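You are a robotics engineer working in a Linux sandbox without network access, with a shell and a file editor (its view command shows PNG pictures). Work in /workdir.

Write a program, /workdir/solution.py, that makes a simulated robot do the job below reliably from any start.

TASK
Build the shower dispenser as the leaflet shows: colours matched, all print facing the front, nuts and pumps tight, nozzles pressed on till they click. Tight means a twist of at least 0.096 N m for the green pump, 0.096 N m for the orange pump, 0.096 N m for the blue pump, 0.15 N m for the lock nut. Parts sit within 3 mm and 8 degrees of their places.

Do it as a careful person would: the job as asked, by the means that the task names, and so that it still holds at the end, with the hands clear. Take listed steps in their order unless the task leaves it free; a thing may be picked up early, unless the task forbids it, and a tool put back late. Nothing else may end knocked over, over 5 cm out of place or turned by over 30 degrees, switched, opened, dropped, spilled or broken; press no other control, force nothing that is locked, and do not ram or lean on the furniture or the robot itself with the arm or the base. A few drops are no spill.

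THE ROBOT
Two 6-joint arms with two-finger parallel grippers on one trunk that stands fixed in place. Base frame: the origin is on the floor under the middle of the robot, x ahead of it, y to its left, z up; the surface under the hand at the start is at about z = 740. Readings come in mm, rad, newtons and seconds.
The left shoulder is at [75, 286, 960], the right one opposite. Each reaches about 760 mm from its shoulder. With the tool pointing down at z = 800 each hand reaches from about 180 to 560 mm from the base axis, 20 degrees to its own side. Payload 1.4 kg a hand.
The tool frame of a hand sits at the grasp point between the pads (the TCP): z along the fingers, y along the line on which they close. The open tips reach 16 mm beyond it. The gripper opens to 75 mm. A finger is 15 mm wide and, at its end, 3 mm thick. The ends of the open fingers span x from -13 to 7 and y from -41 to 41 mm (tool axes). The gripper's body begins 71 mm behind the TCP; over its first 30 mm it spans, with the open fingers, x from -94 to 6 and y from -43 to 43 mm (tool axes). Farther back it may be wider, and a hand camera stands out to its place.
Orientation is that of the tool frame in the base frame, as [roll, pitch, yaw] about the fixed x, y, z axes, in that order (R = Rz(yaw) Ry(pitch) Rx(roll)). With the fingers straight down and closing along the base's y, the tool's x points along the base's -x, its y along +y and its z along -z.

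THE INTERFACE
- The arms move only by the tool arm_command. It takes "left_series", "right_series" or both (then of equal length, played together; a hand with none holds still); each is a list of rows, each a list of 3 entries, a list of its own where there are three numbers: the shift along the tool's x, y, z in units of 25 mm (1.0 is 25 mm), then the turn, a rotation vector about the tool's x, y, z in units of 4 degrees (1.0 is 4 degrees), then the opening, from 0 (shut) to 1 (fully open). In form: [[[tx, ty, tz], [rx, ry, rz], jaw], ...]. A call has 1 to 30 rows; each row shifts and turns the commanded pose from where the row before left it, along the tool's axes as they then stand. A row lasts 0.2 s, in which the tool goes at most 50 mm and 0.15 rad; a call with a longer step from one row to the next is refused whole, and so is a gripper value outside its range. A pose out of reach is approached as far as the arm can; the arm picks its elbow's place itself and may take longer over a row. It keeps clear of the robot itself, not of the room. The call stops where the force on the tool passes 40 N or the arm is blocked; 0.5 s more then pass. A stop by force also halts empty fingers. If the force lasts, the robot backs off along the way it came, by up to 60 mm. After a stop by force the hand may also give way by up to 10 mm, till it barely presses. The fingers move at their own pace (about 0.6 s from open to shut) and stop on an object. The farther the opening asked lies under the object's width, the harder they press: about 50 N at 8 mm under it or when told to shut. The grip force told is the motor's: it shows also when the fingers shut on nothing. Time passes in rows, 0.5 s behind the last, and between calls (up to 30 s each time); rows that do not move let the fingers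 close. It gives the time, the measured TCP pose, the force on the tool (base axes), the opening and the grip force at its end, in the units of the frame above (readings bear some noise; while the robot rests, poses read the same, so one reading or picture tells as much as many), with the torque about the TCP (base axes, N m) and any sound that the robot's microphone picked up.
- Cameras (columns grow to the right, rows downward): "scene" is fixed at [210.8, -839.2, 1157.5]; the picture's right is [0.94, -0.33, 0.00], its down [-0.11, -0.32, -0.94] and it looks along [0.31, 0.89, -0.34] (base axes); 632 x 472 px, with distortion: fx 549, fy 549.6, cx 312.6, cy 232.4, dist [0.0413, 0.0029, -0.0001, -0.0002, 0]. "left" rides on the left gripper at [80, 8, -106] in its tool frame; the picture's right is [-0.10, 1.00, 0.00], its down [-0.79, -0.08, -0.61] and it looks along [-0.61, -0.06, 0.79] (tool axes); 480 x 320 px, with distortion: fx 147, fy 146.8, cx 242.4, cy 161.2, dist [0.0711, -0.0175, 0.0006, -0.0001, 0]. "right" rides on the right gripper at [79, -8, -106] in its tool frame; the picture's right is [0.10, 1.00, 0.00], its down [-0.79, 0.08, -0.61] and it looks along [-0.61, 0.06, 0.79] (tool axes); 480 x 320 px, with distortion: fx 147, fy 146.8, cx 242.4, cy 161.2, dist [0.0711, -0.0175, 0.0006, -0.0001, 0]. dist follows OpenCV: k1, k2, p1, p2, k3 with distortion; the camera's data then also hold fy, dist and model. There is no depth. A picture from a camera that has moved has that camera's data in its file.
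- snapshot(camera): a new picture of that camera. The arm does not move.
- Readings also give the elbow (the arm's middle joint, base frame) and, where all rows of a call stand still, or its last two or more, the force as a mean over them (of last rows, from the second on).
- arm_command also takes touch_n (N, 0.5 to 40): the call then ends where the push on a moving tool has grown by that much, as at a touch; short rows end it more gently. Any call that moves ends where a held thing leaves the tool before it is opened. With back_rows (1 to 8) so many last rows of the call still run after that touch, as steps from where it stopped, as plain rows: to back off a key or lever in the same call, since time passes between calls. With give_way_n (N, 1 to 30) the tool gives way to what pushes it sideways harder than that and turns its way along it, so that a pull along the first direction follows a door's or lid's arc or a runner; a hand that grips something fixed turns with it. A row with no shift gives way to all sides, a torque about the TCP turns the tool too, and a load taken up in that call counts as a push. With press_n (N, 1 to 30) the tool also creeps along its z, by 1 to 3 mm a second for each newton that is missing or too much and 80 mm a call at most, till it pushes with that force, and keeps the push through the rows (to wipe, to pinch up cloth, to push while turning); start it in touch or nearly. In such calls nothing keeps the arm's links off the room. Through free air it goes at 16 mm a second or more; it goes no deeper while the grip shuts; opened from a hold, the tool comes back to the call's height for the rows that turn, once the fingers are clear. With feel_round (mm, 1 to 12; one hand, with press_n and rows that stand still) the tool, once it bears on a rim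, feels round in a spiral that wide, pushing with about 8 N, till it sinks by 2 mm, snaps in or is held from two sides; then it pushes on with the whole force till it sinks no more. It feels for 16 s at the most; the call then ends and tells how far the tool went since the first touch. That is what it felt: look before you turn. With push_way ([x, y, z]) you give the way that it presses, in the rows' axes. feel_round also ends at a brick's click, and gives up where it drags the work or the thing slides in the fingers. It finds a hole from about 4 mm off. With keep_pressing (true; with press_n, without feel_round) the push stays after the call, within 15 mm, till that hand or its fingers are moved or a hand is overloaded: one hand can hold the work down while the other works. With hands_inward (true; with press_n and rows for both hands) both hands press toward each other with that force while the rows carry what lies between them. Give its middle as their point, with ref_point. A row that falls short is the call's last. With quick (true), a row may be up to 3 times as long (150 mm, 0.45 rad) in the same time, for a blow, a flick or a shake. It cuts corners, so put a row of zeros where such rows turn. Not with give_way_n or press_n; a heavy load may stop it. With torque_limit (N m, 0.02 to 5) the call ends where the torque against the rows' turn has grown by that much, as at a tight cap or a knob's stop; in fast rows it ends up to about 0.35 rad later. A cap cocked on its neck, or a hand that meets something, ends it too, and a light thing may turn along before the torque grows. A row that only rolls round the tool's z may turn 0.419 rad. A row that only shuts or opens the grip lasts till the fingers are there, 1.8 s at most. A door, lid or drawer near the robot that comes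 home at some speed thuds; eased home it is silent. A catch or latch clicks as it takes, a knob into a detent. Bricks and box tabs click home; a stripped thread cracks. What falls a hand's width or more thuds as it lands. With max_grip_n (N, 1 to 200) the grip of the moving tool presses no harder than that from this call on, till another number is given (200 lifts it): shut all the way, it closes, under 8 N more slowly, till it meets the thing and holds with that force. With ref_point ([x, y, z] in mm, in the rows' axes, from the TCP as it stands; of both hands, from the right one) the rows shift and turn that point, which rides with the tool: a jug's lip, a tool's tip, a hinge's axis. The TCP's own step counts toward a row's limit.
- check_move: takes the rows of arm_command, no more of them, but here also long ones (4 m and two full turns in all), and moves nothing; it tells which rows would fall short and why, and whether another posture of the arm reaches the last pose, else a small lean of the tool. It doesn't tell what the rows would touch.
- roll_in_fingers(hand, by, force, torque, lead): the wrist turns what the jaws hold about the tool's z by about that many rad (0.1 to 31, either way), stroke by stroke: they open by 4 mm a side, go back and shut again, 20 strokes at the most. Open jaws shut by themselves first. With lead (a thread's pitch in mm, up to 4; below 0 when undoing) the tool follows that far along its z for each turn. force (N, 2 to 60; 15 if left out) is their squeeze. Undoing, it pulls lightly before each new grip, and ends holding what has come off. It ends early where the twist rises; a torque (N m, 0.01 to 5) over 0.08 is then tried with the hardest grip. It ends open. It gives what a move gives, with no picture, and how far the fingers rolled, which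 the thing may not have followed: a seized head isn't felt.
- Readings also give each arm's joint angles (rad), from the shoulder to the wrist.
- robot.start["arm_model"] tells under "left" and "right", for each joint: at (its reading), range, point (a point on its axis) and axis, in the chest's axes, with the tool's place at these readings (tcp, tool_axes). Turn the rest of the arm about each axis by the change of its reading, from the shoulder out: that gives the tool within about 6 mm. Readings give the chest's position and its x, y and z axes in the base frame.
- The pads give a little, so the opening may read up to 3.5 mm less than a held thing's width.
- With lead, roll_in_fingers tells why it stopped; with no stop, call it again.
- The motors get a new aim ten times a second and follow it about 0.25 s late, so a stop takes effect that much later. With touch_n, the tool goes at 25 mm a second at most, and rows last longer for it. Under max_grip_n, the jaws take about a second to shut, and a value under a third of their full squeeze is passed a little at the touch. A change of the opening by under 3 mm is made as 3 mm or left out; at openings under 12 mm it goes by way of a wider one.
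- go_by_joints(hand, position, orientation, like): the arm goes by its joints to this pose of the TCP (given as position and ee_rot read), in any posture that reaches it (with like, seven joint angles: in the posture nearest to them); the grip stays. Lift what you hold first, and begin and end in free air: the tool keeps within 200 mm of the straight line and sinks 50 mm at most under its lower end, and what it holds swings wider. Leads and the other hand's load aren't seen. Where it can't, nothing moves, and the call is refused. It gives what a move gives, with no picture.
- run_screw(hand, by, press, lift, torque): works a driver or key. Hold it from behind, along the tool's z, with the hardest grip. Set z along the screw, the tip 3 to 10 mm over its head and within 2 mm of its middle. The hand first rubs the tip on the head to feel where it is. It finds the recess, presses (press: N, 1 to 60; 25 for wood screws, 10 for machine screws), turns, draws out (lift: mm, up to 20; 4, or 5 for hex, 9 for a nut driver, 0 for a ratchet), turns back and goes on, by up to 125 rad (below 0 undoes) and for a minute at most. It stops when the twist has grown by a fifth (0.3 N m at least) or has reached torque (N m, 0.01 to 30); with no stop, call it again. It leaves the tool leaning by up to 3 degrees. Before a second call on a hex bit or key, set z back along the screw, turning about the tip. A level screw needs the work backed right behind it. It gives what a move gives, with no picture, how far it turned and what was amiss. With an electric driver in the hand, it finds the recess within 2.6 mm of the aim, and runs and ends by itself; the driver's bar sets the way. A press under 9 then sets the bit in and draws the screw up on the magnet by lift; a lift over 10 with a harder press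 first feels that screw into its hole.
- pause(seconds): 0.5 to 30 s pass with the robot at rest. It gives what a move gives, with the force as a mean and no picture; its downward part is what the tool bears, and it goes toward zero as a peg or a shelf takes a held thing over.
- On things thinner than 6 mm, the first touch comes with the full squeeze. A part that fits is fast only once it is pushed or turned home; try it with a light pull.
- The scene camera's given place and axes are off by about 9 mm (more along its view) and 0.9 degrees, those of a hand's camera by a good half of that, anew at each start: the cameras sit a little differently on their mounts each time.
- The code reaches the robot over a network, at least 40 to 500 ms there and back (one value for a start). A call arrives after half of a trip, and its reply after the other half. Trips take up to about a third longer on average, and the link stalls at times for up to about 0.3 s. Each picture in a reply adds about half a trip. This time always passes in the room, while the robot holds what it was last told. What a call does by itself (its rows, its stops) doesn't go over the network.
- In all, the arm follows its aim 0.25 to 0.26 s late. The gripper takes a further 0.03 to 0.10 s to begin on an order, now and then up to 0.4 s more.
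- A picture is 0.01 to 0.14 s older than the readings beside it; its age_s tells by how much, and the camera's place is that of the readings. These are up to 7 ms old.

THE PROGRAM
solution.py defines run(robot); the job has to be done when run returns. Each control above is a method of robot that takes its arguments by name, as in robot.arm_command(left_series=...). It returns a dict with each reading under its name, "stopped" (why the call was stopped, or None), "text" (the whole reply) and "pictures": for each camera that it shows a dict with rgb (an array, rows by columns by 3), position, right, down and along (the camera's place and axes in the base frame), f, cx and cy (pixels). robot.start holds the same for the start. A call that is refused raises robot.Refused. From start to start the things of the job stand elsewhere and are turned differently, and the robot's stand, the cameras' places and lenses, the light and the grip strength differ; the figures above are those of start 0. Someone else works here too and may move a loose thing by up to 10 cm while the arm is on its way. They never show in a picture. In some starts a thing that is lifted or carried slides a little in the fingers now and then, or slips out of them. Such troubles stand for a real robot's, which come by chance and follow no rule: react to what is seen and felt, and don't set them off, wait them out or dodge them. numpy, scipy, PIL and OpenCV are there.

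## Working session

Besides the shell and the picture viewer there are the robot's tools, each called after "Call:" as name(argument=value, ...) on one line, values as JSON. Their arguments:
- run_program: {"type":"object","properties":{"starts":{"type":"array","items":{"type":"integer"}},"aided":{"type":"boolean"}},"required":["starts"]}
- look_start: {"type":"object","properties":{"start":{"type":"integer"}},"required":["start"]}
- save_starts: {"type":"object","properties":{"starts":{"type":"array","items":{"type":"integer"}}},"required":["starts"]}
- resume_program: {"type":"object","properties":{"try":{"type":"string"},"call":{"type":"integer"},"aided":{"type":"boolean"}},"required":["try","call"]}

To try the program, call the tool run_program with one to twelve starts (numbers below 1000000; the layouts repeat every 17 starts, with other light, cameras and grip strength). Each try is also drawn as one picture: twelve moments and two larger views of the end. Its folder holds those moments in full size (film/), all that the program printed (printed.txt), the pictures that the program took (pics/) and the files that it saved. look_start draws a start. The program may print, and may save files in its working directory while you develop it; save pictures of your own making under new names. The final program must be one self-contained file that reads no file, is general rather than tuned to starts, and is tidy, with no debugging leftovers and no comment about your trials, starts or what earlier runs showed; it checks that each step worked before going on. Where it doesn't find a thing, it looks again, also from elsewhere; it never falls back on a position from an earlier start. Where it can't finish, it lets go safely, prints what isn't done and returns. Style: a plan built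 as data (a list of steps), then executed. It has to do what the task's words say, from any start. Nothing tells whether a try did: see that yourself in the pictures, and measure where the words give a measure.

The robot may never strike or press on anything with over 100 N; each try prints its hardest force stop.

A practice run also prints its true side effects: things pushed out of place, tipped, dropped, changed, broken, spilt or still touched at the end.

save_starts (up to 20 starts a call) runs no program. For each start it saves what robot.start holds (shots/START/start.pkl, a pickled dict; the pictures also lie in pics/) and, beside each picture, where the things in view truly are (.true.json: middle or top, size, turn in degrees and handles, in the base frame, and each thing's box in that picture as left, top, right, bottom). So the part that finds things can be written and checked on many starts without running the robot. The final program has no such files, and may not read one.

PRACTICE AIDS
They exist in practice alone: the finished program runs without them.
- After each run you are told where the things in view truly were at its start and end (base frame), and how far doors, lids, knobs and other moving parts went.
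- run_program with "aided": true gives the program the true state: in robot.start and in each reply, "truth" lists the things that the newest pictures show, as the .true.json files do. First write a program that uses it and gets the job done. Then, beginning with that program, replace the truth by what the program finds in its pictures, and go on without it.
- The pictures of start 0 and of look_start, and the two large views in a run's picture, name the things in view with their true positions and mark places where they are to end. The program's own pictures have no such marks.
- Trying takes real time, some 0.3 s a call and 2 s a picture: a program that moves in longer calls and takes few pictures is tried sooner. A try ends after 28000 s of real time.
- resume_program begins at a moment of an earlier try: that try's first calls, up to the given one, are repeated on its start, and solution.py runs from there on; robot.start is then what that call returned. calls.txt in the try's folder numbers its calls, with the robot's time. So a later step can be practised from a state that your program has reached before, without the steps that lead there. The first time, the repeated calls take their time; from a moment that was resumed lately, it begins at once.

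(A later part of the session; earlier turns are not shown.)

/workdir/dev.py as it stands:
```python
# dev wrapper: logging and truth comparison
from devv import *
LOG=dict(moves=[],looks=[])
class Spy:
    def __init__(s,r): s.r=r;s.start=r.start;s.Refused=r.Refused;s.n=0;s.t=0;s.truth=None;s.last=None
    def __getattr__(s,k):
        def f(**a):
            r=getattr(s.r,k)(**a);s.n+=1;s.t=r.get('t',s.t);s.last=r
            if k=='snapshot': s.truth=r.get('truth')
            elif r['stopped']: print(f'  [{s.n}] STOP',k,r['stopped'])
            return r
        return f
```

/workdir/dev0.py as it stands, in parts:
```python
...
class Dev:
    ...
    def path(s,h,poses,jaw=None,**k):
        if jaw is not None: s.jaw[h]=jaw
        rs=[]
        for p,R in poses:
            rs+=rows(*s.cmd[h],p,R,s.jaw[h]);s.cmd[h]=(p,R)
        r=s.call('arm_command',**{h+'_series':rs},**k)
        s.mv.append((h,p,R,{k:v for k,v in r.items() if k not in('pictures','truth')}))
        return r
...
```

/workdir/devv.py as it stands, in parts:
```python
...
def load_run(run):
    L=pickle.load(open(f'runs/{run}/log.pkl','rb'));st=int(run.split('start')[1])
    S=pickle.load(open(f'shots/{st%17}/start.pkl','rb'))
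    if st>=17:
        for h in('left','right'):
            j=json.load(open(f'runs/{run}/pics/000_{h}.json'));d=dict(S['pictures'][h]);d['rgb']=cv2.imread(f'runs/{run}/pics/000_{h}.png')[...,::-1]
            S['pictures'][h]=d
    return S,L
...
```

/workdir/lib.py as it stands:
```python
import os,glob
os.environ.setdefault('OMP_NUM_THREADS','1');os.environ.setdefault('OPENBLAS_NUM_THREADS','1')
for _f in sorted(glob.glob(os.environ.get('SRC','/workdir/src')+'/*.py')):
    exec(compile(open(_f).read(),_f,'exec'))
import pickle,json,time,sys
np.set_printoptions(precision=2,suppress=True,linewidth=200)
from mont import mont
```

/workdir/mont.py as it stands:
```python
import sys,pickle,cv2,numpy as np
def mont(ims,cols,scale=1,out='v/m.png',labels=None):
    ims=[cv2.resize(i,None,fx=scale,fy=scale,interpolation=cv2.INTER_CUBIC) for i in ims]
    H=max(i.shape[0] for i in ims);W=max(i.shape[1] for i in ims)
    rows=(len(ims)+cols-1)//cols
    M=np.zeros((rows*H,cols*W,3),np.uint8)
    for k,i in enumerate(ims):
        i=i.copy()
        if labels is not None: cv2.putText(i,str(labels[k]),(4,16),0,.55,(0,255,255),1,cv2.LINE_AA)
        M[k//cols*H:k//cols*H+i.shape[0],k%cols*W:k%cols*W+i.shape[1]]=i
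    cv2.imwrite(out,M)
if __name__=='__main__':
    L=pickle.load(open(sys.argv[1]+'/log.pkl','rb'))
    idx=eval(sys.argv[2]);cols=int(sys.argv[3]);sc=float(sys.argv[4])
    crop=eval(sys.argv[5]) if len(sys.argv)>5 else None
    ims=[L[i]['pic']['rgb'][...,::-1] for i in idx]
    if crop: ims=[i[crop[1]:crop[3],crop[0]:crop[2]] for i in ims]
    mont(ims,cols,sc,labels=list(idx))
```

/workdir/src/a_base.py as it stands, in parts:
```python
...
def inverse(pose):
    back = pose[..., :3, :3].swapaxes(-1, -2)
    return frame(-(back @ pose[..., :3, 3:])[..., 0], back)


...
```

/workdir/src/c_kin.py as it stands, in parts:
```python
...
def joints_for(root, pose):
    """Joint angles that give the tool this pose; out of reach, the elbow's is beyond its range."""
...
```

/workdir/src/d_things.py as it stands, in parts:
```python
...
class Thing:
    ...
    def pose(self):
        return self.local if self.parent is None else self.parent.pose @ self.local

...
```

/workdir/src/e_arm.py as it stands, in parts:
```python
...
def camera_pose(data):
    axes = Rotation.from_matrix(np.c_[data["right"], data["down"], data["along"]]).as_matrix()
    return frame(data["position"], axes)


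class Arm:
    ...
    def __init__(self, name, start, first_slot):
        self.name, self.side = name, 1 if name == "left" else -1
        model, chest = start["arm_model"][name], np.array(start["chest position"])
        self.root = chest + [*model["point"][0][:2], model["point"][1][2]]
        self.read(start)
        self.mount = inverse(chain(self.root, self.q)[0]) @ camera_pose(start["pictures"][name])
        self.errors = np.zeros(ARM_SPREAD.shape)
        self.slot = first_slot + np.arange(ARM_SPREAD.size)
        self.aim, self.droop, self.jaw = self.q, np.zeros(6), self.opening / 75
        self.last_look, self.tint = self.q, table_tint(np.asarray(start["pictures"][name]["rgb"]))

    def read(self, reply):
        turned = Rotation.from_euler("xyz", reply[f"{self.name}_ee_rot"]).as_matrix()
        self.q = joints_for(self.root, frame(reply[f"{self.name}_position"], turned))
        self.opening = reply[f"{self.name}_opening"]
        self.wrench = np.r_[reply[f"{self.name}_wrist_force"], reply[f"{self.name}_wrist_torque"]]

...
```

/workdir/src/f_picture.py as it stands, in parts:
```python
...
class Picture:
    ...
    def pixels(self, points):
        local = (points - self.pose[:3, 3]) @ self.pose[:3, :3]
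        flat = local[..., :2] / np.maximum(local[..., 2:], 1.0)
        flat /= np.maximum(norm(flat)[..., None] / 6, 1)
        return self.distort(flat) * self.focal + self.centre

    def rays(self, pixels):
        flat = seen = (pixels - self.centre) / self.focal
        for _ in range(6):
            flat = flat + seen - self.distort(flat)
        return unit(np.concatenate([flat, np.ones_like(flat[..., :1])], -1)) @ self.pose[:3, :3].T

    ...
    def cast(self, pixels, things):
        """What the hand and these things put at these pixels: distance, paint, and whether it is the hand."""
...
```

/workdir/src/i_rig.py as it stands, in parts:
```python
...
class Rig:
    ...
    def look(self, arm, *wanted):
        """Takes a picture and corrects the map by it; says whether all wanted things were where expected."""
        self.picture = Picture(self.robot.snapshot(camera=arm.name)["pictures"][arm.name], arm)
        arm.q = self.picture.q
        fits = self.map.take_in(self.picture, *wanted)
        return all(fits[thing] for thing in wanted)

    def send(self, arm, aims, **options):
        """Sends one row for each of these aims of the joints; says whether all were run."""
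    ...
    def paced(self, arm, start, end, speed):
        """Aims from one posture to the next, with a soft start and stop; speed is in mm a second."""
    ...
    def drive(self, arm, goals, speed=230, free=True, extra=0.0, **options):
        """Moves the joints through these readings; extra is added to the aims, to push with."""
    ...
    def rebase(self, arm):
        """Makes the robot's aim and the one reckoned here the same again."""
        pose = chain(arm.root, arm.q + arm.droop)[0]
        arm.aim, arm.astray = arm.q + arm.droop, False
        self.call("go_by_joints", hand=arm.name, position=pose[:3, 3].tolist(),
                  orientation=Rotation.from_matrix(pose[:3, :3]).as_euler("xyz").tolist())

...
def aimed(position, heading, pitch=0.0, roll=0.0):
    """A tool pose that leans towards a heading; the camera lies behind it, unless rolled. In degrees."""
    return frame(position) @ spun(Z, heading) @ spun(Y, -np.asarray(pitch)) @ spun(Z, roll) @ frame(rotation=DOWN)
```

```bash
cd /workdir && cat > t6.py <<'E'
from lib import *
rec=pickle.load(open(sys.argv[1]+'/rec.pkl','rb'))
np.set_printoptions(precision=1,suppress=True,linewidth=220,formatter={'float':lambda x:f'{x:6.1f}'})
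prev=None
for n,q0,g,aim,q,t in [r for r in rec if r[0]=='right'][8:44]:
    if prev is not None: print('daim',(aim-prev)*1000,'dq',(q-q0)*1000,'lag',(aim-q)*1000)
    prev=aim
E
python3 t6.py runs/010_start13
```

```text
daim [-152.9  331.6 -324.9  530.3   49.0 -1001.1] dq [-154.7  315.5 -319.8  521.9   39.3 -1005.0] lag [  -3.1    4.5   -2.6    3.4    6.0   -5.1]
daim [ 603.3 -200.0  218.4 -280.1   53.6 1711.1] dq [ 592.3 -188.3  215.1 -274.2   56.8 1703.8] lag [   5.1  -10.0    6.1   -3.9    1.8    4.3]
daim [   2.1   38.0   83.7  -97.3   -8.1    0.0] dq [   2.6   16.5   87.7 -102.4   -0.6    1.7] lag [   4.6   11.6    2.1    1.3   -5.7    2.5]
daim [   0.0    0.9  -19.8   13.0   -1.6  -10.2] dq [   0.3    4.9   -5.4   10.9    0.6   -0.4] lag [   4.3    7.6  -12.2    3.4   -7.9   -7.3]
daim [   0.0  -24.5    0.0  -12.6   -2.1   -1.1] dq [   3.2  -13.0   -4.8  -10.9   -3.7   -5.1] lag [   1.1   -4.0   -7.4    1.6   -6.3   -3.2]
daim [   4.4   32.4   52.3  -36.2    0.0    0.0] dq [   5.6   17.2   41.8  -32.0   -4.4   -3.0] lag [  -0.2   11.2    3.0   -2.6   -1.9   -0.2]
daim [  -9.3  -24.8  -16.5   -1.8    5.6    8.5] dq [  -5.2   -0.2   -5.5   -3.5    1.9    3.2] lag [  -4.3  -13.4   -8.0   -0.9    1.8    5.0]
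daim [   0.0   -2.7   19.3    9.7    1.6  -10.5] dq [   3.1  -10.4   10.0    0.5   -2.2   -8.6] lag [  -7.5   -5.7    1.3    8.2    5.6    3.2]
daim [   1.1   28.1  -21.3    0.0    3.0   14.8] dq [  -6.6    9.1   -5.1    2.3    6.9   10.7] lag [   0.2   13.3  -15.0    6.0    1.7    7.2]
daim [   9.3  -22.7   -1.3   -8.6   -7.8  -12.5] dq [   5.4   -3.3   -3.2   -3.7   -2.3   -0.1] lag [   4.1   -6.1  -13.1    1.0   -3.8   -5.2]
daim [  -6.5   23.6   16.9   10.3    0.0   -2.4] dq [  -5.7    2.0    5.9    4.4   -0.9   -3.7] lag [   3.3   15.4   -2.1    7.0   -2.9   -3.9]
daim [  11.4    9.4   27.3  -50.5    0.0   -1.7] dq [   9.7   15.7   19.3  -34.3    2.2   -2.7] lag [   4.9    9.1    5.9   -9.3   -5.1   -2.8]
daim [  -8.0  -26.4    4.6   -5.6   -0.6   10.8] dq [  -0.1   -7.3   12.1  -15.6   -7.8    3.6] lag [  -3.0  -10.0   -1.6    0.8    2.1    4.3]
daim [  -1.9   22.7  -19.8   14.4   10.1  -11.7] dq [  -2.0    5.2  -10.3   12.1    9.2   -4.4] lag [  -3.0    7.6  -11.1    3.1    3.0   -3.0]
daim [  -0.8  -33.8  -27.5   36.6   -8.3   11.5] dq [  -3.9  -17.5  -25.0   30.3   -0.6    3.6] lag [   0.2   -8.7  -13.7    9.3   -4.6    4.9]
daim [   8.1   25.1   -0.8    3.5   -1.9  -11.1] dq [   4.5    4.1   -1.6    5.1    0.0   -1.0] lag [   3.8   12.3  -12.8    7.7   -6.5   -5.1]
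daim [  -7.1    0.0    0.0    0.0   -1.9    0.0] dq [  -2.7   -0.3    1.4   -1.1   -6.4   -3.6] lag [  -0.6   12.6  -14.2    8.8   -2.0   -1.6]
daim [ 313.6   45.4 -199.6  156.9  -67.7 -870.2] dq [ 316.2   48.6 -204.6  164.0  -67.1 -875.7] lag [  -3.2    9.5   -9.2    1.6   -2.7    3.9]
daim [ -11.0    8.8  105.9 -111.3    0.0   15.5] dq [ -10.7    5.9   94.6 -105.4    2.1   10.6] lag [  -3.6   12.4    2.0   -4.2   -4.7    8.9]
daim [   8.2    1.5  -18.5    9.9    0.2  -11.7] dq [   6.0    5.7   -5.0    5.5   -4.1   -2.4] lag [  -1.4    8.3  -11.5    0.2   -0.5   -0.4]
daim [  -8.0  -24.5   17.0  -12.0    7.6    0.0] dq [  -6.0   -3.3    4.4   -9.3    2.5   -0.3] lag [  -3.4  -12.9    1.0   -2.5    4.6   -0.1]
daim [   7.0   27.9   31.1  -35.8    0.0   11.2] dq [   4.9    5.6   24.2  -31.8    1.5    6.0] lag [  -1.3    9.4    7.9   -6.5    3.1    5.1]
daim [  -8.1    0.0    4.2   -1.7   -5.9  -13.1] dq [  -5.2    1.8    2.8   -2.7   -0.4   -2.8] lag [  -4.1    7.7    9.2   -5.6   -2.4   -5.2]
daim [   7.6  -21.8    2.2    0.0   -0.7   -1.2] dq [   3.8   -6.5   13.0   -9.0    0.1   -3.4] lag [  -0.3   -7.7   -1.7    3.4   -3.2   -3.0]
daim [   0.0   31.4  -30.0   10.3   -1.1    0.0] dq [   1.6   15.5  -22.0    7.5   -4.4   -4.3] lag [  -1.9    8.2   -9.6    6.2    0.1    1.3]
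daim [  -5.8  -25.2   19.6    2.0    8.1   10.0] dq [  -2.3   -3.4    6.8    4.3    0.5    6.2] lag [  -5.5  -13.6    3.1    3.9    7.7    5.1]
daim [   0.0   -0.9  -17.2  -10.0    1.7  -10.9] dq [  -1.0   -6.9   -2.8   -3.6    0.3   -7.3] lag [  -4.5   -7.6  -11.3   -2.5    9.0    1.4]
daim [   0.0   22.3   61.8  -39.9    1.8   15.7] dq [  -1.5    3.8   53.8  -44.5    9.1   13.2] lag [  -3.0   10.9   -3.3    2.1    1.8    3.9]
daim [   4.6  -23.3  -21.4   12.7  -10.6  -14.0] dq [   4.3   -4.4   -7.5    9.3   -7.7   -7.5] lag [  -2.6   -7.9  -17.2    5.5   -1.1   -2.6]
daim [  -8.1   23.9    0.0  -11.8    6.8   11.2] dq [  -5.6    2.5   -0.8  -12.4    1.9    3.5] lag [  -5.1   13.5  -16.5    6.1    3.7    5.1]
daim [   7.5  -30.2  -31.0   54.0   -6.5  -10.9] dq [   2.1   -8.6  -29.9   48.9   -0.1   -1.1] lag [   0.4   -8.1  -17.5   11.1   -2.7   -4.7]
daim [   0.0    0.0    0.0  -10.0   -0.5    0.0] dq [   1.7   -0.4   -7.8   -0.2   -1.3   -4.6] lag [  -1.4   -7.7   -9.7    1.3   -1.9   -0.1]
daim [  -5.8   22.3   15.7   -0.9    6.4    9.7] dq [  -3.1    2.3    5.0   -3.5    0.4    9.2] lag [  -4.1   12.3    1.1    3.9    4.2    0.4]
daim [-480.4 -357.3  233.3  -74.4  170.1  143.7] dq [-482.7 -338.0  228.4  -58.4  170.6  144.7] lag [  -1.8   -7.0    6.0  -12.1    3.7   -0.6]
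daim [   8.3   38.2   92.3 -113.4    0.0  -12.0] dq [   5.1   21.8   92.1 -118.6    2.1   -6.2] lag [   1.4    9.4    6.3   -6.9    1.7   -6.5]
```

```bash
cd /workdir && ls runs runs/010_start13 runs/006_start1 && head -c 1500 runs/010_start13/calls.txt && cat kin0.py | head -50 && python3 -c "
import pickle
L=pickle.load(open('runs/006_start1/log.pkl','rb'));print(len(L));print({k:(v if k not in('pic','text') else '...') for k,v in L[3].items()})"
```

```text
runs:
002_start15
003_start0
004_start0
005_start1
005_start16
006_start1
006_start13
006_start16
006_start26
006_start3
006_start31
007_start0
008_start16
009_start16
010_start0
010_start13
010_start15
010_start8

runs/006_start1:
calls.txt
film
film.png
log.pkl
mv.pkl
pics
printed.txt
solution.py

runs/010_start13:
calls.txt
film
film.png
pics
printed.txt
rec.pkl
solution.py
survey.pkl
1 0.9 s go_by_joints
2 1.7 s go_by_joints
3 4.8 s arm_command
4 6.8 s arm_command
5 9.6 s arm_command
6 9.7 s snapshot
7 13.1 s arm_command
8 13.2 s snapshot
9 16.5 s arm_command
10 16.6 s snapshot
11 21.9 s arm_command
12 22.0 s snapshot
13 25.1 s arm_command
14 25.2 s snapshot
15 27.5 s arm_command
16 27.6 s snapshot
17 31.0 s arm_command
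18 31.1 s snapshot
19 35.1 s arm_command
20 35.2 s snapshot
21 38.3 s arm_command
22 38.4 s snapshot
23 41.8 s arm_command
24 43.4 s arm_command
25 44.4 s arm_command
26 45.4 s arm_command
27 46.6 s arm_command
28 47.7 s arm_command
29 48.7 s arm_command
30 49.7 s arm_command
31 50.8 s arm_command
32 51.8 s arm_command
33 53.0 s arm_command
34 54.2 s arm_command
35 55.3 s arm_command
36 56.5 s arm_command
37 57.5 s arm_command
38 58.6 s arm_command
39 60.7 s arm_command
40 62.3 s arm_command
41 63.3 s arm_command
42 64.3 s arm_command
43 65.6 s arm_command
44 66.6 s arm_command
45 67.7 s arm_command
46 68.7 s arm_command
47 69.7 s arm_command
48 70.7 s arm_command
49 72.2 s arm_command
50 73.2 s arm_command
51 74.2 s arm_command
52 75.4 s arm_command
53 76.4 s arm_command
54 77.6 s arm_command
55 79.4 s arm_command
56 81.0 s arm_command
57 82.1 s arm_command
58 83.2 s arm_command
59 84.4 s arm_command
60 85.4 s arm_command
61 86.5 s arm_command
62 87.5 s arm_command
63 88.5 s arm_command
64 89.8 s arm_command
65 91.0 s arm_command
66 92.0 s arm_command
67 93.1 s arm_command
68 94.3 s arm_command
69 95.3 s arm_command
70 96.4 s arm_command
import numpy as np, pickle
from scipy.spatial.transform import Rotation as Rot
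def rot(a,t):
    a=np.asarray(a,float);a=a/np.linalg.norm(a)
    K=np.array([[0,-a[2],a[1]],[a[2],0,-a[0]],[-a[1],a[0],0]])
    return np.eye(3)+np.sin(t)*K+(1-np.cos(t))*K@K
class Arm:
    def __init__(s,start,h):
        m=start['arm_model'][h];J=[0,1,3,4,5,6]
        s.at=np.array(m['at'])[J];s.rng=np.array(m['range'])[J]
        s.pt=np.array(m['point'])[J]+[0,0,960];s.ax=np.array(m['axis'])[J]
        s.tcp=np.array(m['tcp'])+[0,0,960];s.R=np.array(m['tool_axes']).T
    def fk(s,q,full=False):
        R=np.eye(3);t=np.zeros(3);P=[];A=[]
        for i in range(6):
            P.append(R@s.pt[i]+t);A.append(R@s.ax[i])
            r=rot(s.ax[i],q[i]-s.at[i]);t=t+R@(s.pt[i]-r@s.pt[i]);R=R@r
        if full: return R@s.tcp+t,R@s.R,np.array(P),np.array(A)
        return R@s.tcp+t,R@s.R
    def ik(s,p,R,q=None):
        q=s.at.copy() if q is None else q.copy()
        for it in range(60):
            a,B,P,A=s.fk(q,True)
            e=np.r_[(p-a)/200,Rot.from_matrix(R@B.T).as_rotvec()]
            if np.abs(e).max()<1e-4: return q
            J=np.vstack([np.cross(A,a-P).T/200,A.T])
            d=J.T@np.linalg.solve(J@J.T+1e-4*np.eye(6),e)
            q=q+d*min(1,0.4/np.abs(d).max())
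        return None
def down(yaw=0,pitch=0):
    return Rot.from_euler('z',yaw,degrees=True).as_matrix()@Rot.from_euler('y',-pitch,degrees=True).as_matrix()@np.diag([-1.,1,-1])
if __name__=='__main__':
    np.set_printoptions(precision=3,suppress=True,linewidth=200)
    S=pickle.load(open('shots/0/start.pkl','rb'))
    for h in('left','right'):
        A=Arm(S,h)
        p,R,P,X=A.fk(np.array([0,0,np.pi/2,np.pi/2,np.pi/2,0]),True);print(p,R,P,X,sep='\n')
    L=pickle.load(open('runs/003_start0/log.pkl','rb'))
    A=Arm(S,'left')
    for r in [r for r in L if 'left_joint angles' in r]:
        q=np.array(r['left_joint angles'])[[0,1,3,4,5,6]];print(A.fk(q)[0]-r['left_position'])
    for pitch in(0,5,10,20,30,45):
      print('pitch',pitch)
      for z in(750,800,850,870,890,910,950,980,1000,1030):
        ok=[]
        for x in range(100,760,10):
            q=A.ik(np.array([60+x,300,z]),down(0,pitch))
            if q is not None and (q>A.rng[:,0]).all() and (q<A.rng[:,1]).all(): ok.append(x)
        print(' ',z,(ok[0],ok[-1]) if ok else None,end='')
      print()
39
{'cam': 'left', 'pic': '...', 'read': {'stopped': None, 'text': "t: 9.1\nleft_position: [334.6, 1.2, 962.3]\nleft_ee_rot: [-3.14, 0.09, 2.316]\nleft_wrist_force: [-2.2, 3.0, -1.5]\nleft_mean force: [-2.82, 3.12, -1.75]\nleft_wrist_torque: [-0.05, -0.02, 0.01]\nleft_opening: 11.0\nleft_finger_force: 0.0\nleft_joint angles: [0.826, 0.642, 0.0, 1.033, 1.377, 1.569, 0.0]\nleft_elbow: [180.9, 168.9, 1170.8]\nright_position: [280.2, -331.3, 991.7]\nright_ee_rot: [3.14, 0.009, -3.138]\nright_wrist_force: [0.1, -1.0, 0.4]\nright_mean force: [0.08, -0.49, 1.06]\nright_wrist_torque: [0.0, 0.02, 0.02]\nright_opening: 75.0\nright_finger_force: 0.1\nright_joint angles: [-0.12, -0.031, 0.0, 1.808, 1.356, 1.567, -0.124]\nright_elbow: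 [72.0, -301.0, 1224.1]\nleft joints allow a turn about the tool's z of: [2.094, -2.094]\nchest position: [-0.1, 0.0, 960.0]\nchest axes: [[1.0, 0.0, 0.0], [0.0, 1.0, 0.0], [0.0, 0.0, 1.0]]", 't': 9.1, 'left_position': [334.6, 1.2, 962.3], 'left_ee_rot': [-3.14, 0.09, 2.316], 'left_wrist_force': [-2.2, 3.0, -1.5], 'left_mean force': [-2.82, 3.12, -1.75], 'left_wrist_torque': [-0.05, -0.02, 0.01], 'left_opening': 11.0, 'left_finger_force': 0.0, 'left_joint angles': [0.826, 0.642, 0.0, 1.033, 1.377, 1.569, 0.0], 'left_elbow': [180.9, 168.9, 1170.8], 'right_position': [280.2, -331.3, 991.7], 'right_ee_rot': [3.14, 0.009, -3.138], 'right_wrist_force': [0.1, -1.0, 0.4], 'right_mean force': [0.08, -0.49, 1.06], 'right_wrist_torque': [0.0, 0.02, 0.02], 'right_opening': 75.0, 'right_finger_force': 0.1, 'right_joint angles': [-0.12, -0.031, 0.0, 1.808, 1.356, 1.567, -0.124], 'right_elbow': [72.0, -301.0, 1224.1], "left joints allow a turn about the tool's z of": [2.094, -2.094], 'chest position': [-0.1, 0.0, 960.0], 'chest axes': [[1.0, 0.0, 0.0], [0.0, 1.0, 0.0], [0.0, 0.0, 1.0]], 'truth': [{'name': 'dispenser stand', 'centre': [417.0, -165.0, 806.0], 'size': [240.0, 88.0, 132.0], 'yaw': -76.0, 'tilt': 0, 'foot_top_z': [740.0, 871.0]}, {'name': 'green flask', 'centre': [554.0, -209.0, 805.0], 'size': [46.0, 46.0, 130.0], 'yaw': 7.0, 'tilt': 0, 'foot_top_z': [740.0, 870.0]}, {'name': 'green nameplate', 'centre': [350.0, 55.0, 758.0], 'size': [50.0, 4.0, 28.0], 'yaw': -90.0, 'tilt': 0, 'foot_top_z': [744.0, 772.0]}, {'name': 'orange flask', 'centre': [240.0, 94.0, 805.0], 'size': [46.0, 46.0, 130.0], 'yaw': 19.0, 'tilt': 0, 'foot_top_z': [740.0, 870.0]}, {'name': 'orange nameplate', 'centre': [350.0, 205.0, 758.0], 'size': [50.0, 4.0, 28.0], 'yaw': -90.0, 'tilt': 0, 'foot_top_z':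 [744.0, 772.0]}, {'name': 'blue flask', 'centre': [527.0, 4.0, 805.0], 'size': [46.0, 46.0, 130.0], 'yaw': -170.0, 'tilt': 0, 'foot_top_z': [740.0, 870.0]}, {'name': 'blue nameplate', 'centre': [350.0, 130.0, 758.0], 'size': [50.0, 4.0, 28.0], 'yaw': -90.0, 'tilt': 0, 'foot_top_z': [744.0, 772.0]}, {'name': 'lock bar', 'centre': [275.0, -150.0, 753.0], 'size': [240.0, 40.0, 6.0], 'yaw': -90.0, 'tilt': 0, 'foot_top_z': [750.0, 756.0]}, {'name': 'green pump', 'centre': [505.0, -475.0, 817.0], 'size': [32.0, 32.0, 134.0], 'yaw': -90.0, 'tilt': 0, 'foot_top_z': [750.0, 884.0]}, {'name': 'green nozzle', 'centre': [304.0, -366.0, 749.0], 'size': [22.0, 45.0, 19.0], 'yaw': -94.0, 'tilt': 0, 'foot_top_z': [740.0, 759.0]}, {'name': 'orange pump', 'centre': [505.0, -365.0, 817.0], 'size': [32.0, 32.0, 134.0], 'yaw': -90.0, 'tilt': 0, 'foot_top_z': [750.0, 884.0]}, {'name': 'orange nozzle', 'centre': [387.0, -435.0, 749.0], 'size': [22.0, 45.0, 19.0], 'yaw': -98.0, 'tilt': 0, 'foot_top_z': [740.0, 759.0]}, {'name': 'blue pump', 'centre': [505.0, -420.0, 817.0], 'size': [32.0, 32.0, 134.0], 'yaw': -90.0, 'tilt': 0, 'foot_top_z': [750.0, 884.0]}, {'name': 'blue nozzle', 'centre': [384.0, -343.0, 749.0], 'size': [22.0, 45.0, 19.0], 'yaw': -86.0, 'tilt': 0, 'foot_top_z': [740.0, 759.0]}, {'name': 'lock nut', 'centre': [283.0, -305.0, 748.0], 'size': [22.0, 22.0, 16.0], 'yaw': -117.0, 'tilt': 0, 'foot_top_z': [740.0, 756.0]}, {'name': 'lock nut', 'centre': [230.0, -377.0, 748.0], 'size': [22.0, 22.0, 16.0], 'yaw': -113.0, 'tilt': 0, 'foot_top_z': [740.0, 756.0]}]}, 'truth': [{'name': 'dispenser stand', 'centre': [417.0, -165.0, 806.0], 'size': [240.0, 88.0, 132.0], 'yaw': -76.0, 'tilt': 0, 'foot_top_z': [740.0, 871.0]}, {'name': 'green flask', 'centre': [554.0, -209.0, 805.0], 'size':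 [46.0, 46.0, 130.0], 'yaw': 7.0, 'tilt': 0, 'foot_top_z': [740.0, 870.0]}, {'name': 'green nameplate', 'centre': [350.0, 55.0, 758.0], 'size': [50.0, 4.0, 28.0], 'yaw': -90.0, 'tilt': 0, 'foot_top_z': [744.0, 772.0]}, {'name': 'orange flask', 'centre': [240.0, 94.0, 805.0], 'size': [46.0, 46.0, 130.0], 'yaw': 19.0, 'tilt': 0, 'foot_top_z': [740.0, 870.0]}, {'name': 'orange nameplate', 'centre': [350.0, 205.0, 758.0], 'size': [50.0, 4.0, 28.0], 'yaw': -90.0, 'tilt': 0, 'foot_top_z': [744.0, 772.0]}, {'name': 'blue flask', 'centre': [527.0, 4.0, 805.0], 'size': [46.0, 46.0, 130.0], 'yaw': -170.0, 'tilt': 0, 'foot_top_z': [740.0, 870.0]}, {'name': 'blue nameplate', 'centre': [350.0, 130.0, 758.0], 'size': [50.0, 4.0, 28.0], 'yaw': -90.0, 'tilt': 0, 'foot_top_z': [744.0, 772.0]}, {'name': 'lock bar', 'centre': [275.0, -150.0, 753.0], 'size': [240.0, 40.0, 6.0], 'yaw': -90.0, 'tilt': 0, 'foot_top_z': [750.0, 756.0]}, {'name': 'green pump', 'centre': [505.0, -475.0, 817.0], 'size': [32.0, 32.0, 134.0], 'yaw': -90.0, 'tilt': 0, 'foot_top_z': [750.0, 884.0]}, {'name': 'green nozzle', 'centre': [304.0, -366.0, 749.0], 'size': [22.0, 45.0, 19.0], 'yaw': -94.0, 'tilt': 0, 'foot_top_z': [740.0, 759.0]}, {'name': 'orange pump', 'centre': [505.0, -365.0, 817.0], 'size': [32.0, 32.0, 134.0], 'yaw': -90.0, 'tilt': 0, 'foot_top_z': [750.0, 884.0]}, {'name': 'orange nozzle', 'centre': [387.0, -435.0, 749.0], 'size': [22.0, 45.0, 19.0], 'yaw': -98.0, 'tilt': 0, 'foot_top_z': [740.0, 759.0]}, {'name': 'blue pump', 'centre': [505.0, -420.0, 817.0], 'size': [32.0, 32.0, 134.0], 'yaw': -90.0, 'tilt': 0, 'foot_top_z': [750.0, 884.0]}, {'name': 'blue nozzle', 'centre': [384.0, -343.0, 749.0], 'size': [22.0, 45.0, 19.0], 'yaw': -86.0, 'tilt': 0, 'foot_top_z': [740.0, 759.0]}, {'name': 'lock nut',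 'centre': [283.0, -305.0, 748.0], 'size': [22.0, 22.0, 16.0], 'yaw': -117.0, 'tilt': 0, 'foot_top_z': [740.0, 756.0]}, {'name': 'lock nut', 'centre': [230.0, -377.0, 748.0], 'size': [22.0, 22.0, 16.0], 'yaw': -113.0, 'tilt': 0, 'foot_top_z': [740.0, 756.0]}], 'tag': ''}
```

```bash
cd /workdir && cat > t6.py <<'E'
from devv import *
S,L=load_run('006_start1');M=Map(S)
np.set_printoptions(formatter={'float':lambda x:f'{x:7.1f}'})
D=[];Q=[];C=[]
for r in L:
    a=M.arms[r['cam']=='right'];a.read(r['read']);j=np.array(r['read'][a.name+'_joint angles'])[[0,1,3,4,5,6]]
    Q.append(np.r_[a.q,j,a.side]);C.append(joints_for(a.root,camera_pose(r['pic'])@inverse(a.mount))-a.q)
Q=np.array(Q);C=np.array(C)
for s in(1,-1):
    q=Q[Q[:,-1]==s]
    for k in range(6):
        p=np.polyfit(q[:,6+k],q[:,k],1);print(s,k,'%.4f %.4f'%tuple(p),'res mrad %.2f'%(1000*np.std(np.polyval(p,q[:,6+k])-q[:,k])),'cam-read %.2f %.2f'%(1000*C[Q[:,-1]==s,k].mean(),1000*C[Q[:,-1]==s,k].std()))
E
python3 t6.py
```

```text
1 0 -0.9998 0.0002 res mrad 0.58 cam-read -86.86 375.76
1 1 1.0008 0.0000 res mrad 1.27 cam-read 47.19 205.99
1 2 1.0007 -1.5725 res mrad 2.18 cam-read -79.09 341.64
1 3 1.0005 -1.5713 res mrad 1.59 cam-read 94.65 407.22
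1 4 1.0177 -1.5991 res mrad 0.78 cam-read 17.43 72.48
1 5 0.9995 0.0000 res mrad 1.08 cam-read 6.35 22.09
-1 0 0.9993 0.0001 res mrad 0.57 cam-read 0.14 1.07
-1 1 1.0000 0.0005 res mrad 0.82 cam-read 0.53 0.70
-1 2 0.9991 -1.5700 res mrad 0.94 cam-read -0.71 1.18
-1 3 0.9984 -1.5688 res mrad 1.28 cam-read -0.13 1.37
-1 4 -0.9127 1.4338 res mrad 0.55 cam-read -0.01 0.71
-1 5 -0.9999 -0.0004 res mrad 0.97 cam-read -0.62 1.19
```

```bash
cd /workdir && sed -i 's|self.aim, self.droop, self.jaw = self.q, np.zeros(6), self.opening / 75|self.aim, self.droop, self.jaw = self.q, np.zeros(6), 1.0|' src/e_arm.py && cat > solution.py <<'E'
import sys; sys.path.insert(0,'/workdir')
from dev import *
def run(robot):
    R=Rig(Spy(robot));rec=[];a=R.arms[1]
    def go(tag,aims):
        R.send(a,aims);rec.append((tag,a.aim,a.q,np.array(R.robot.last['right_joint angles']),R.robot.t,a.wrench))
    R.rebase(a)
    R.drive(a,[a.joints_for(aimed((420,-150,950),10,25,0))])
    for i in range(5): go('still',[a.aim])
    for i in range(3): go('still10',[a.aim]*10)
    for j,st in((4,.002),(1,.004),(2,.004)):
        for sg in(1,-1):
            for i in range(9): go(f'j{j}',[a.aim+sg*st*np.eye(6)[j]])
    rng=np.random.default_rng(0);c=a.aim.copy()
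    for n in(6,12):
      for k in range(6):
        c2=c+rng.normal(size=6)*.03
        go('move',R.paced(a,a.aim,c2,100))
        go(f'dither{n}',[c2+FRICTION*1.8*(1-i/(n+2))*(-1)**i for i in range(n)]+[c2])
    for k in range(6):
        c2=c+rng.normal(size=6)*.03
        go('move',R.paced(a,a.aim,c2,100))
        go('slowdither',[c2+FRICTION*1.8*(1-i//2/8)*(-1)**(i//2) for i in range(14)]+[c2])
    pickle.dump(rec,open('rec.pkl','wb'))
E
```

```text
(no output)
```

Call:
run_program(starts=[13], aided=true)

```text
start 13: the program ran to its end; ended at 136 s after 100 calls; force stops 0; side effects: none; picture: runs/011_start13/film.png
truly, at the start (base frame, mm): dispenser stand middle [469.0, -44.0, 806.0], turned 90.0 degrees; green flask middle [404.0, 150.0, 805.0], turned -48.0 degrees; green nameplate middle [300.0, 105.0, 758.0], turned -90.0 degrees; orange flask middle [232.0, 195.0, 805.0], turned 136.0 degrees; orange nameplate middle [300.0, 255.0, 758.0], turned -90.0 degrees; blue flask middle [335.0, -192.0, 805.0], turned -111.0 degrees; blue nameplate middle [300.0, 180.0, 758.0], turned -90.0 degrees; lock bar middle [225.0, -100.0, 753.0], turned -90.0 degrees; green pump middle [455.0, -425.0, 817.0], turned -90.0 degrees; green nozzle middle [345.0, -365.0, 749.0], turned -62.0 degrees; orange pump middle [455.0, -315.0, 817.0], turned -90.0 degrees; orange nozzle middle [256.0, -459.0, 749.0], turned -94.0 degrees; blue pump middle [455.0, -370.0, 817.0], turned -90.0 degrees; blue nozzle middle [394.0, -259.0, 749.0], turned -57.0 degrees; lock nut middle [292.0, -312.0, 748.0], turned 132.0 degrees; lock nut middle [229.0, -271.0, 748.0], turned -122.0 degrees
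truly, at the end (base frame, mm): dispenser stand middle [469.0, -44.0, 806.0], turned 90.0 degrees; green flask middle [404.0, 150.0, 805.0], turned -48.0 degrees; green nameplate middle [300.0, 105.0, 758.0], turned -90.0 degrees; orange flask middle [232.0, 195.0, 805.0], turned 136.0 degrees; orange nameplate middle [300.0, 255.0, 758.0], turned -90.0 degrees; blue flask middle [335.0, -192.0, 805.0], turned -111.0 degrees; blue nameplate middle [300.0, 180.0, 758.0], turned -90.0 degrees; lock bar middle [225.0, -100.0, 753.0], turned -90.0 degrees; green pump middle [455.0, -425.0, 817.0], turned -90.0 degrees; green nozzle middle [345.0, -365.0, 749.0], turned -62.0 degrees; orange pump middle [455.0, -315.0, 817.0], turned -90.0 degrees; orange nozzle middle [256.0, -459.0, 749.0], turned -94.0 degrees; blue pump middle [455.0, -370.0, 817.0], turned -90.0 degrees; blue nozzle middle [394.0, -259.0, 749.0], turned -57.0 degrees; lock nut middle [292.0, -312.0, 748.0], turned 132.0 degrees; lock nut middle [229.0, -271.0, 748.0], turned -122.0 degrees
```

```bash
cd /workdir && cat > t6.py <<'E'
from lib import *
rec=pickle.load(open(sys.argv[1]+'/rec.pkl','rb'))
np.set_printoptions(formatter={'float':lambda x:f'{x:5.1f}'})
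def J(j): return j[[0,1,3,4,5,6]]*[-1,1,1,1,-1,-1]+[0,0,-np.pi/2,-np.pi/2,np.pi/2,0]
for tag,aim,q,j,t,w in rec: print(tag[:8],(aim-J(j))*1000, (q-J(j))*1000 if tag[0]=='s' else '')
E
python3 t6.py $(ls -d runs/*_start13|tail -1)
```

```text
still [831.4   9.4  14.0 -11.9  -5.1   0.7] [830.4  -0.3   1.1  -0.2   0.8  -1.3]
still [831.4   9.4  14.0 -11.9  -5.1   0.7] [830.4  -0.3   1.5  -0.6   0.8  -1.3]
still [831.4   9.4  14.0 -11.9  -5.1   0.7] [830.5  -0.6   2.2  -1.0   0.8  -1.4]
still [831.4   9.4  13.0 -11.9  -5.1   0.7] [830.5  -0.6   1.2  -1.0   0.8  -1.4]
still [831.4   8.4  13.0 -11.9  -5.1   0.7] [830.5  -1.6   1.6  -1.4   0.8  -1.4]
still10 [831.4   8.4  13.0 -11.9  -5.1   0.7] [831.6  -1.3   2.0  -1.7  -0.8  -0.6]
still10 [831.4   8.4  13.0 -11.9  -5.1   0.7] [830.6  -0.0  -0.0   0.7   1.0   0.1]
still10 [831.4   8.4  13.0 -11.9  -5.1   0.7] [830.7  -0.3   1.1  -0.2   1.0  -0.0]
j4 [831.4   8.4  13.0 -11.9  -3.1   0.7] 
j4 [831.4   8.4  13.0 -11.9  -1.1   0.7] 
j4 [831.4   8.4   9.0  -9.9  -1.1   0.7] 
j4 [831.4   8.4   9.0  -9.9   2.9   0.7] 
j4 [831.4   8.4   7.0  -7.9   4.9   0.7] 
j4 [830.4   8.4   4.0  -2.9   2.9   0.7] 
j4 [831.4   6.4   4.0  -2.9   4.9   0.7] 
j4 [830.4   8.4   4.0  -2.9   1.9  -2.3] 
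j4 [830.4   8.4   4.0  -2.9   3.9  -2.3] 
j4 [831.4   6.4   2.0  -0.9   1.9  -2.3] 
j4 [830.4   8.4   2.0  -0.9  -0.1  -2.3] 
j4 [831.4   6.4   2.0  -0.9  -0.1  -2.3] 
j4 [830.4   6.4   2.0  -0.9  -2.1  -2.3] 
j4 [831.4   6.4   2.0  -0.9  -1.1  -0.3] 
j4 [831.4   6.4   2.0  -0.9  -3.1  -0.3] 
j4 [831.4   6.4   2.0  -0.9  -5.1  -0.3] 
j4 [831.4   6.4   2.0  -0.9  -7.1  -0.3] 
j4 [831.4   6.4   2.0  -0.9  -7.1  -0.3] 
j1 [831.4  10.4  -0.0   0.1  -7.1  -0.3] 
j1 [831.4   7.4  -0.0  -4.9  -7.1  -2.3] 
j1 [831.4  11.4  -0.0  -4.9  -7.1  -2.3] 
j1 [831.4  13.4  -0.0  -0.9  -7.1  -2.3] 
j1 [831.4   8.4  -3.0  -2.9  -7.1  -2.3] 
j1 [831.4  12.4  -3.0  -2.9  -7.1  -0.3] 
j1 [833.4  16.4  -3.0   0.1  -7.1  -0.3] 
j1 [833.4   8.4  -3.0  -2.9  -4.1   4.7] 
j1 [833.4  10.4  -3.0  -0.9  -4.1   2.7] 
j1 [833.4   6.4  -1.0  -4.9  -4.1   4.7] 
j1 [833.4   4.4  -1.0   0.1  -4.1   2.7] 
j1 [833.4  -1.6  -1.0  -0.9  -4.1   2.7] 
j1 [831.4  -3.6  -1.0  -0.9  -4.1   2.7] 
j1 [831.4  -7.6  -0.0  -4.9  -4.1   2.7] 
j1 [830.4 -11.6   2.0  -4.9  -5.1   2.7] 
j1 [830.4 -13.6   2.0  -2.9  -2.1   2.7] 
j1 [831.4 -15.6   2.0  -2.9  -2.1   2.7] 
j1 [833.4 -14.6   4.0  -0.9  -0.1   2.7] 
j2 [833.4  -9.6   1.0   0.1  -0.1   4.7] 
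j2 [833.4  -9.6   1.0   0.1  -0.1   4.7] 
j2 [830.4  -7.6   2.0  -2.9  -2.1   2.7] 
j2 [830.4  -7.6   2.0  -0.9  -2.1   2.7] 
j2 [830.4  -5.6  -2.0   2.1  -2.1   2.7] 
j2 [831.4  -7.6  -2.0  -0.9  -2.1   2.7] 
j2 [830.4  -5.6  -0.0   0.1  -2.1   2.7] 
j2 [830.4  -5.6  -3.0   0.1  -2.1   2.7] 
j2 [830.4  -5.6   1.0   2.1  -2.1   2.7] 
j2 [830.4  -5.6  -3.0   0.1  -2.1   2.7] 
j2 [830.4  -5.6  -7.0   0.1  -2.1   2.7] 
j2 [830.4  -5.6  -5.0  -2.9  -2.1   2.7] 
j2 [830.4  -5.6  -2.0  -6.9  -2.1   2.7] 
j2 [831.4  -5.6  -5.0  -4.9  -2.1   2.7] 
j2 [833.4  -5.6  -3.0  -4.9   1.9   4.7] 
j2 [833.4  -5.6  -7.0  -0.9   1.9   4.7] 
j2 [830.4  -5.6  -6.0  -2.9  -0.1   2.7] 
j2 [831.4  -5.6  -3.0  -6.9   1.9   2.7] 
move [837.2  -9.6  11.2  -3.8  -8.1   1.6] 
dither6 [841.2   0.4  -4.8   0.2  -2.1   3.6] 
move [909.6  11.8 -12.2  -2.9  -1.8   2.0] 
dither6 [907.6  -0.2  -0.2  -4.9  -1.8  -1.0] 
move [695.7 -16.2  -2.4   1.1   0.6  -8.8] 
dither6 [692.7  -5.2  -0.4   1.1  -1.4  -2.8] 
move [852.8   5.7   9.1   1.1  -5.0   3.3] 
dither6 [854.8  -6.3  -1.9   5.1  -3.0  -0.7] 
move [883.6 -11.8  -2.3  -0.6   3.2  -2.7] 
dither6 [885.6   0.2  -1.3  -0.6   1.2   2.3] 
move [775.2  -8.9   1.2   8.3   4.4  -0.6] 
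dither6 [773.2  -6.9   4.2   1.3  -0.6  -0.6] 
move [787.8  -4.5   9.5   2.9 -11.8   3.2] 
dither12 [792.8  -1.5  -0.5   2.9   0.2  -0.8] 
move [908.8   4.8  -2.1  -0.3   8.7   4.5] 
dither12 [913.8  -0.2  -2.1   1.7  -0.3   0.5] 
move [938.5   8.9  -1.3  -4.2  -4.2  -5.6] 
dither12 [938.5  -3.1  -3.3   2.8  -0.2  -3.6] 
move [759.8 -14.7  -1.1   9.0  -2.6  -5.1] 
dither12 [754.8  -2.7  -4.1   2.0  -0.6  -1.1] 
move [803.4  -4.7  -6.9   1.2   7.8   4.0] 
dither12 [804.4  -4.7   3.1  -3.8   0.8  -1.0] 
move [925.0   7.0  -9.0  -1.0  -2.5   6.2] 
dither12 [930.0  -3.0  -2.0  -3.0   1.5   0.2] 
move [896.6 -14.1   4.6   7.5  -5.9   0.8] 
slowdith [895.6  -0.1  -6.4   0.5   2.1   0.8] [896.8  -0.8  -0.3   0.2   1.0  -0.3]
move [839.9   5.5  -2.4   4.1   3.6  -7.0] 
slowdith [836.9  -8.5   4.6   1.1  -1.4  -2.0] [838.7  -0.9   0.6   0.2  -2.0  -0.8]
move [758.1 -16.7   7.4   7.9  -3.7   3.4] 
slowdith [757.1  -4.7  -1.6  -3.1  -0.7  -0.6] [758.0  -0.1   0.7   1.4  -1.0  -0.4]
move [812.8   9.6  -9.0   1.0   5.4  -4.3] 
slowdith [812.8  -0.4  -4.0   8.0  -1.6  -3.3] [810.9  -0.2   0.6  -0.8  -1.4  -1.4]
move [838.3 -13.2 -10.3  -5.0   4.0  -2.6] 
slowdith [842.3  -1.2  -5.3   2.0   1.0  -2.6] [843.0  -1.0  -1.9   2.2  -1.3  -1.8]
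move [825.5  -9.8   5.1   1.7  -9.5  -4.6] 
slowdith [823.5  -4.8  -4.9   1.7   0.5   0.4] [824.5  -0.9   2.7  -2.9  -1.3  -0.6]
```

```bash
cd /workdir && cat > solution.py <<'E'
import sys; sys.path.insert(0,'/workdir')
from dev import *
def run(robot):
    R=Rig(Spy(robot));rec=[];a=R.arms[1]
    def go(tag,aims):
        R.send(a,aims);j=np.array(R.robot.last['right_joint angles']);q=a.q;R.look(a);rec.append((tag,a.aim,q,j,R.picture))
    R.rebase(a)
    R.drive(a,[a.joints_for(aimed((400,-150,950),10,25,0))])
    for i in range(2): go('still',[a.aim])
    for i in range(10): go('j5',[a.aim+.001*np.eye(6)[4]*(-1)**i])
    for i in range(4): go('j5x8',[a.aim+.001*np.eye(6)[4]*(k%2) for k in range(1,9)])
    for i in range(8): go('j2',[a.aim+.004*np.eye(6)[1]])
    pickle.dump(rec,open('rec.pkl','wb'))
E
cat > t6.py <<'E'
from lib import *
rec=pickle.load(open(sys.argv[1]+'/rec.pkl','rb'))
np.set_printoptions(formatter={'float':lambda x:f'{x:5.1f}'})
def J(j): return j[[0,1,3,4,5,6]]*[1,1,1,1,-1,-1]+[0,0,-np.pi/2,-np.pi/2,np.pi/2,0]
P0=rec[0][-1];g0=cv2.cvtColor(P0.raw,cv2.COLOR_RGB2GRAY)
pts=cv2.goodFeaturesToTrack(g0,150,.02,6)[:,0];d,_,h=P0.cast(pts.astype(float),[]);pts=pts[~h]
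r=P0.rays(pts.astype(float));e=P0.pose[:3,3];W=e+r*np.clip((790-e[2])/np.minimum(r[:,2:],-.01),0,500)
for tag,aim,q,j,P in rec:
    g=cv2.cvtColor(P.raw,cv2.COLOR_RGB2GRAY);p,s,_=cv2.calcOpticalFlowPyrLK(g0,g,pts,None,winSize=(15,15))
    print(tag[:8],(aim-J(j))*1000,(P.q-P0.q)*1000,'seen px/10',np.median(p-pts,0)*10,'told',np.median(P.pixels(W)-P0.pixels(W),0)*10)
E
```

```text
(no output)
```

Call:
run_program(starts=[13], aided=true)

```text
start 13: the program ran to its end; ended at 34 s after 50 calls; force stops 0; side effects: none; picture: runs/012_start13/film.png
truly, at the start (base frame, mm): dispenser stand middle [469.0, -44.0, 806.0], turned 90.0 degrees; green flask middle [404.0, 150.0, 805.0], turned -48.0 degrees; green nameplate middle [300.0, 105.0, 758.0], turned -90.0 degrees; orange flask middle [232.0, 195.0, 805.0], turned 136.0 degrees; orange nameplate middle [300.0, 255.0, 758.0], turned -90.0 degrees; blue flask middle [335.0, -192.0, 805.0], turned -111.0 degrees; blue nameplate middle [300.0, 180.0, 758.0], turned -90.0 degrees; lock bar middle [225.0, -100.0, 753.0], turned -90.0 degrees; green pump middle [455.0, -425.0, 817.0], turned -90.0 degrees; green nozzle middle [345.0, -365.0, 749.0], turned -62.0 degrees; orange pump middle [455.0, -315.0, 817.0], turned -90.0 degrees; orange nozzle middle [256.0, -459.0, 749.0], turned -94.0 degrees; blue pump middle [455.0, -370.0, 817.0], turned -90.0 degrees; blue nozzle middle [394.0, -259.0, 749.0], turned -57.0 degrees; lock nut middle [292.0, -312.0, 748.0], turned 132.0 degrees; lock nut middle [229.0, -271.0, 748.0], turned -122.0 degrees
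truly, at the end (base frame, mm): dispenser stand middle [469.0, -44.0, 806.0], turned 90.0 degrees; green flask middle [404.0, 150.0, 805.0], turned -48.0 degrees; green nameplate middle [300.0, 105.0, 758.0], turned -90.0 degrees; orange flask middle [232.0, 195.0, 805.0], turned 136.0 degrees; orange nameplate middle [300.0, 255.0, 758.0], turned -90.0 degrees; blue flask middle [335.0, -192.0, 805.0], turned -111.0 degrees; blue nameplate middle [300.0, 180.0, 758.0], turned -90.0 degrees; lock bar middle [225.0, -100.0, 753.0], turned -90.0 degrees; green pump middle [455.0, -425.0, 817.0], turned -90.0 degrees; green nozzle middle [345.0, -365.0, 749.0], turned -62.0 degrees; orange pump middle [455.0, -315.0, 817.0], turned -90.0 degrees; orange nozzle middle [256.0, -459.0, 749.0], turned -94.0 degrees; blue pump middle [455.0, -370.0, 817.0], turned -90.0 degrees; blue nozzle middle [394.0, -259.0, 749.0], turned -57.0 degrees; lock nut middle [292.0, -312.0, 748.0], turned 132.0 degrees; lock nut middle [229.0, -271.0, 748.0], turned -122.0 degrees
```

```bash
cd /workdir && python3 t6.py $(ls -d runs/*_start13|tail -1)
```

```text
still [  3.9   4.8  12.5  -9.1  -7.7   0.2] [  0.0   0.0   0.0   0.0   0.0   0.0] seen px/10 [  0.0   0.0] told [  0.0   0.0]
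still [  3.9   4.8  12.5  -9.1  -7.7   0.2] [  0.2  -0.1   0.6  -0.2  -0.1  -0.1] seen px/10 [  0.5   0.7] told [ -0.1   0.8]
j5 [  3.9   4.8  10.5  -5.1  -5.7   0.2] [ -0.4   0.7   1.5  -4.4   0.1   0.2] seen px/10 [ -1.1  -2.7] told [ -0.0  -2.0]
j5 [  3.9   4.8  10.5  -5.1  -6.7   0.2] [ -0.2   0.5   1.4  -3.9   0.1   0.2] seen px/10 [ -1.0  -1.7] told [ -0.2  -1.8]
j5 [  3.9   4.8   5.5  -4.1  -5.7   0.2] [  1.2  -0.4   7.3  -6.6  -0.6  -1.0] seen px/10 [ -1.5   6.8] told [ -1.5   6.7]
j5 [  3.9   4.8   5.5  -4.1  -6.7   0.2] [  1.2  -0.3   7.2  -6.4  -0.6  -0.9] seen px/10 [ -1.4   7.4] told [ -1.5   7.0]
j5 [  3.9   4.8   5.5  -4.1  -5.7   0.2] [  1.4  -0.5   7.8  -6.7  -0.7  -1.1] seen px/10 [ -1.8   7.6] told [ -1.6   7.8]
j5 [  1.9   4.8   5.5  -4.1  -6.7   0.2] [  1.4  -0.3   7.7  -6.6  -0.7  -1.0] seen px/10 [ -1.5   8.1] told [ -1.6   8.0]
j5 [  1.9   4.8   5.5  -4.1  -5.7   0.2] [  1.4  -0.2   8.0  -6.8  -0.7  -1.0] seen px/10 [ -2.1   9.0] told [ -1.7   8.6]
j5 [  1.9   4.8   5.5  -4.1  -6.7   0.2] [  1.5  -0.4   8.2  -6.7  -0.8  -1.1] seen px/10 [ -2.0   9.4] told [ -1.8   9.1]
j5 [  3.9   4.8   5.5  -4.1  -5.7   0.2] [  0.8  -0.3   8.2  -6.6  -0.7  -0.7] seen px/10 [ -2.3  10.0] told [ -0.4   9.3]
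j5 [  3.9   4.8   5.5  -4.1  -6.7   0.2] [  0.5  -0.3   8.3  -6.5  -0.6  -0.7] seen px/10 [ -2.0  10.4] told [  0.4   9.6]
j5x8 [  3.9   4.8   1.5  -0.1  -6.7   0.2] [ -0.0   0.9  10.5  -9.7  -0.1   0.0] seen px/10 [ -2.5  13.9] told [ -0.1  13.3]
j5x8 [  3.9   4.8   1.5  -0.1  -6.7   0.2] [ -0.0   0.9  10.5  -9.6  -0.1   0.0] seen px/10 [ -3.5  14.7] told [ -0.1  13.4]
j5x8 [  1.9   4.8   1.5  -0.1  -6.7   0.2] [  0.3   1.2  10.2  -9.4  -0.3  -0.2] seen px/10 [ -2.9  14.3] told [ -0.4  13.4]
j5x8 [  1.9   4.8   1.5  -0.1  -6.7   0.2] [  0.3   1.3  10.5  -9.7  -0.3  -0.2] seen px/10 [ -3.1  14.4] told [ -0.4  13.9]
j2 [  3.9   8.8  -0.5   1.9  -6.7  -0.8] [  0.5   1.5  10.7  -9.9  -0.4   0.2] seen px/10 [ -3.2  14.8] told [ -1.0  14.4]
j2 [  1.9   3.8  -0.5  -0.1  -6.7   0.2] [  0.9   9.4  12.1  -9.0  -0.4  -0.1] seen px/10 [ -3.8  35.6] told [ -0.9  38.3]
j2 [  3.9   7.8  -0.5  -0.1  -6.7   0.2] [  0.4   9.4  12.4  -9.7  -0.4   0.0] seen px/10 [ -4.0  35.0] told [  0.0  38.1]
j2 [  3.9  11.8  -0.5   2.9  -6.7  -0.8] [ -0.9   9.4  13.6 -12.7  -0.3   0.1] seen px/10 [ -3.7  32.8] told [  1.6  36.6]
j2 [  3.9   5.8  -1.5  -0.1  -6.7  -0.8] [ -0.4  19.4  14.0 -10.1  -0.4   0.1] seen px/10 [ -4.9  60.3] told [  3.0  65.7]
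j2 [  1.9   9.8  -1.5   1.9  -6.7   0.2] [  1.1  19.4  14.0 -10.1  -0.6  -0.4] seen px/10 [ -4.6  59.6] told [ -0.9  64.4]
j2 [  3.9   8.8  -3.5   2.9  -7.7  -0.8] [  0.2  28.3  15.2  -9.6   0.3   0.9] seen px/10 [ -6.2  83.4] told [  0.5  88.8]
j2 [  1.9   8.8  -3.5   1.9  -6.7   0.2] [  0.4  28.2  15.1  -9.8  -0.0   0.6] seen px/10 [ -6.7  82.5] told [  0.3  88.1]
```

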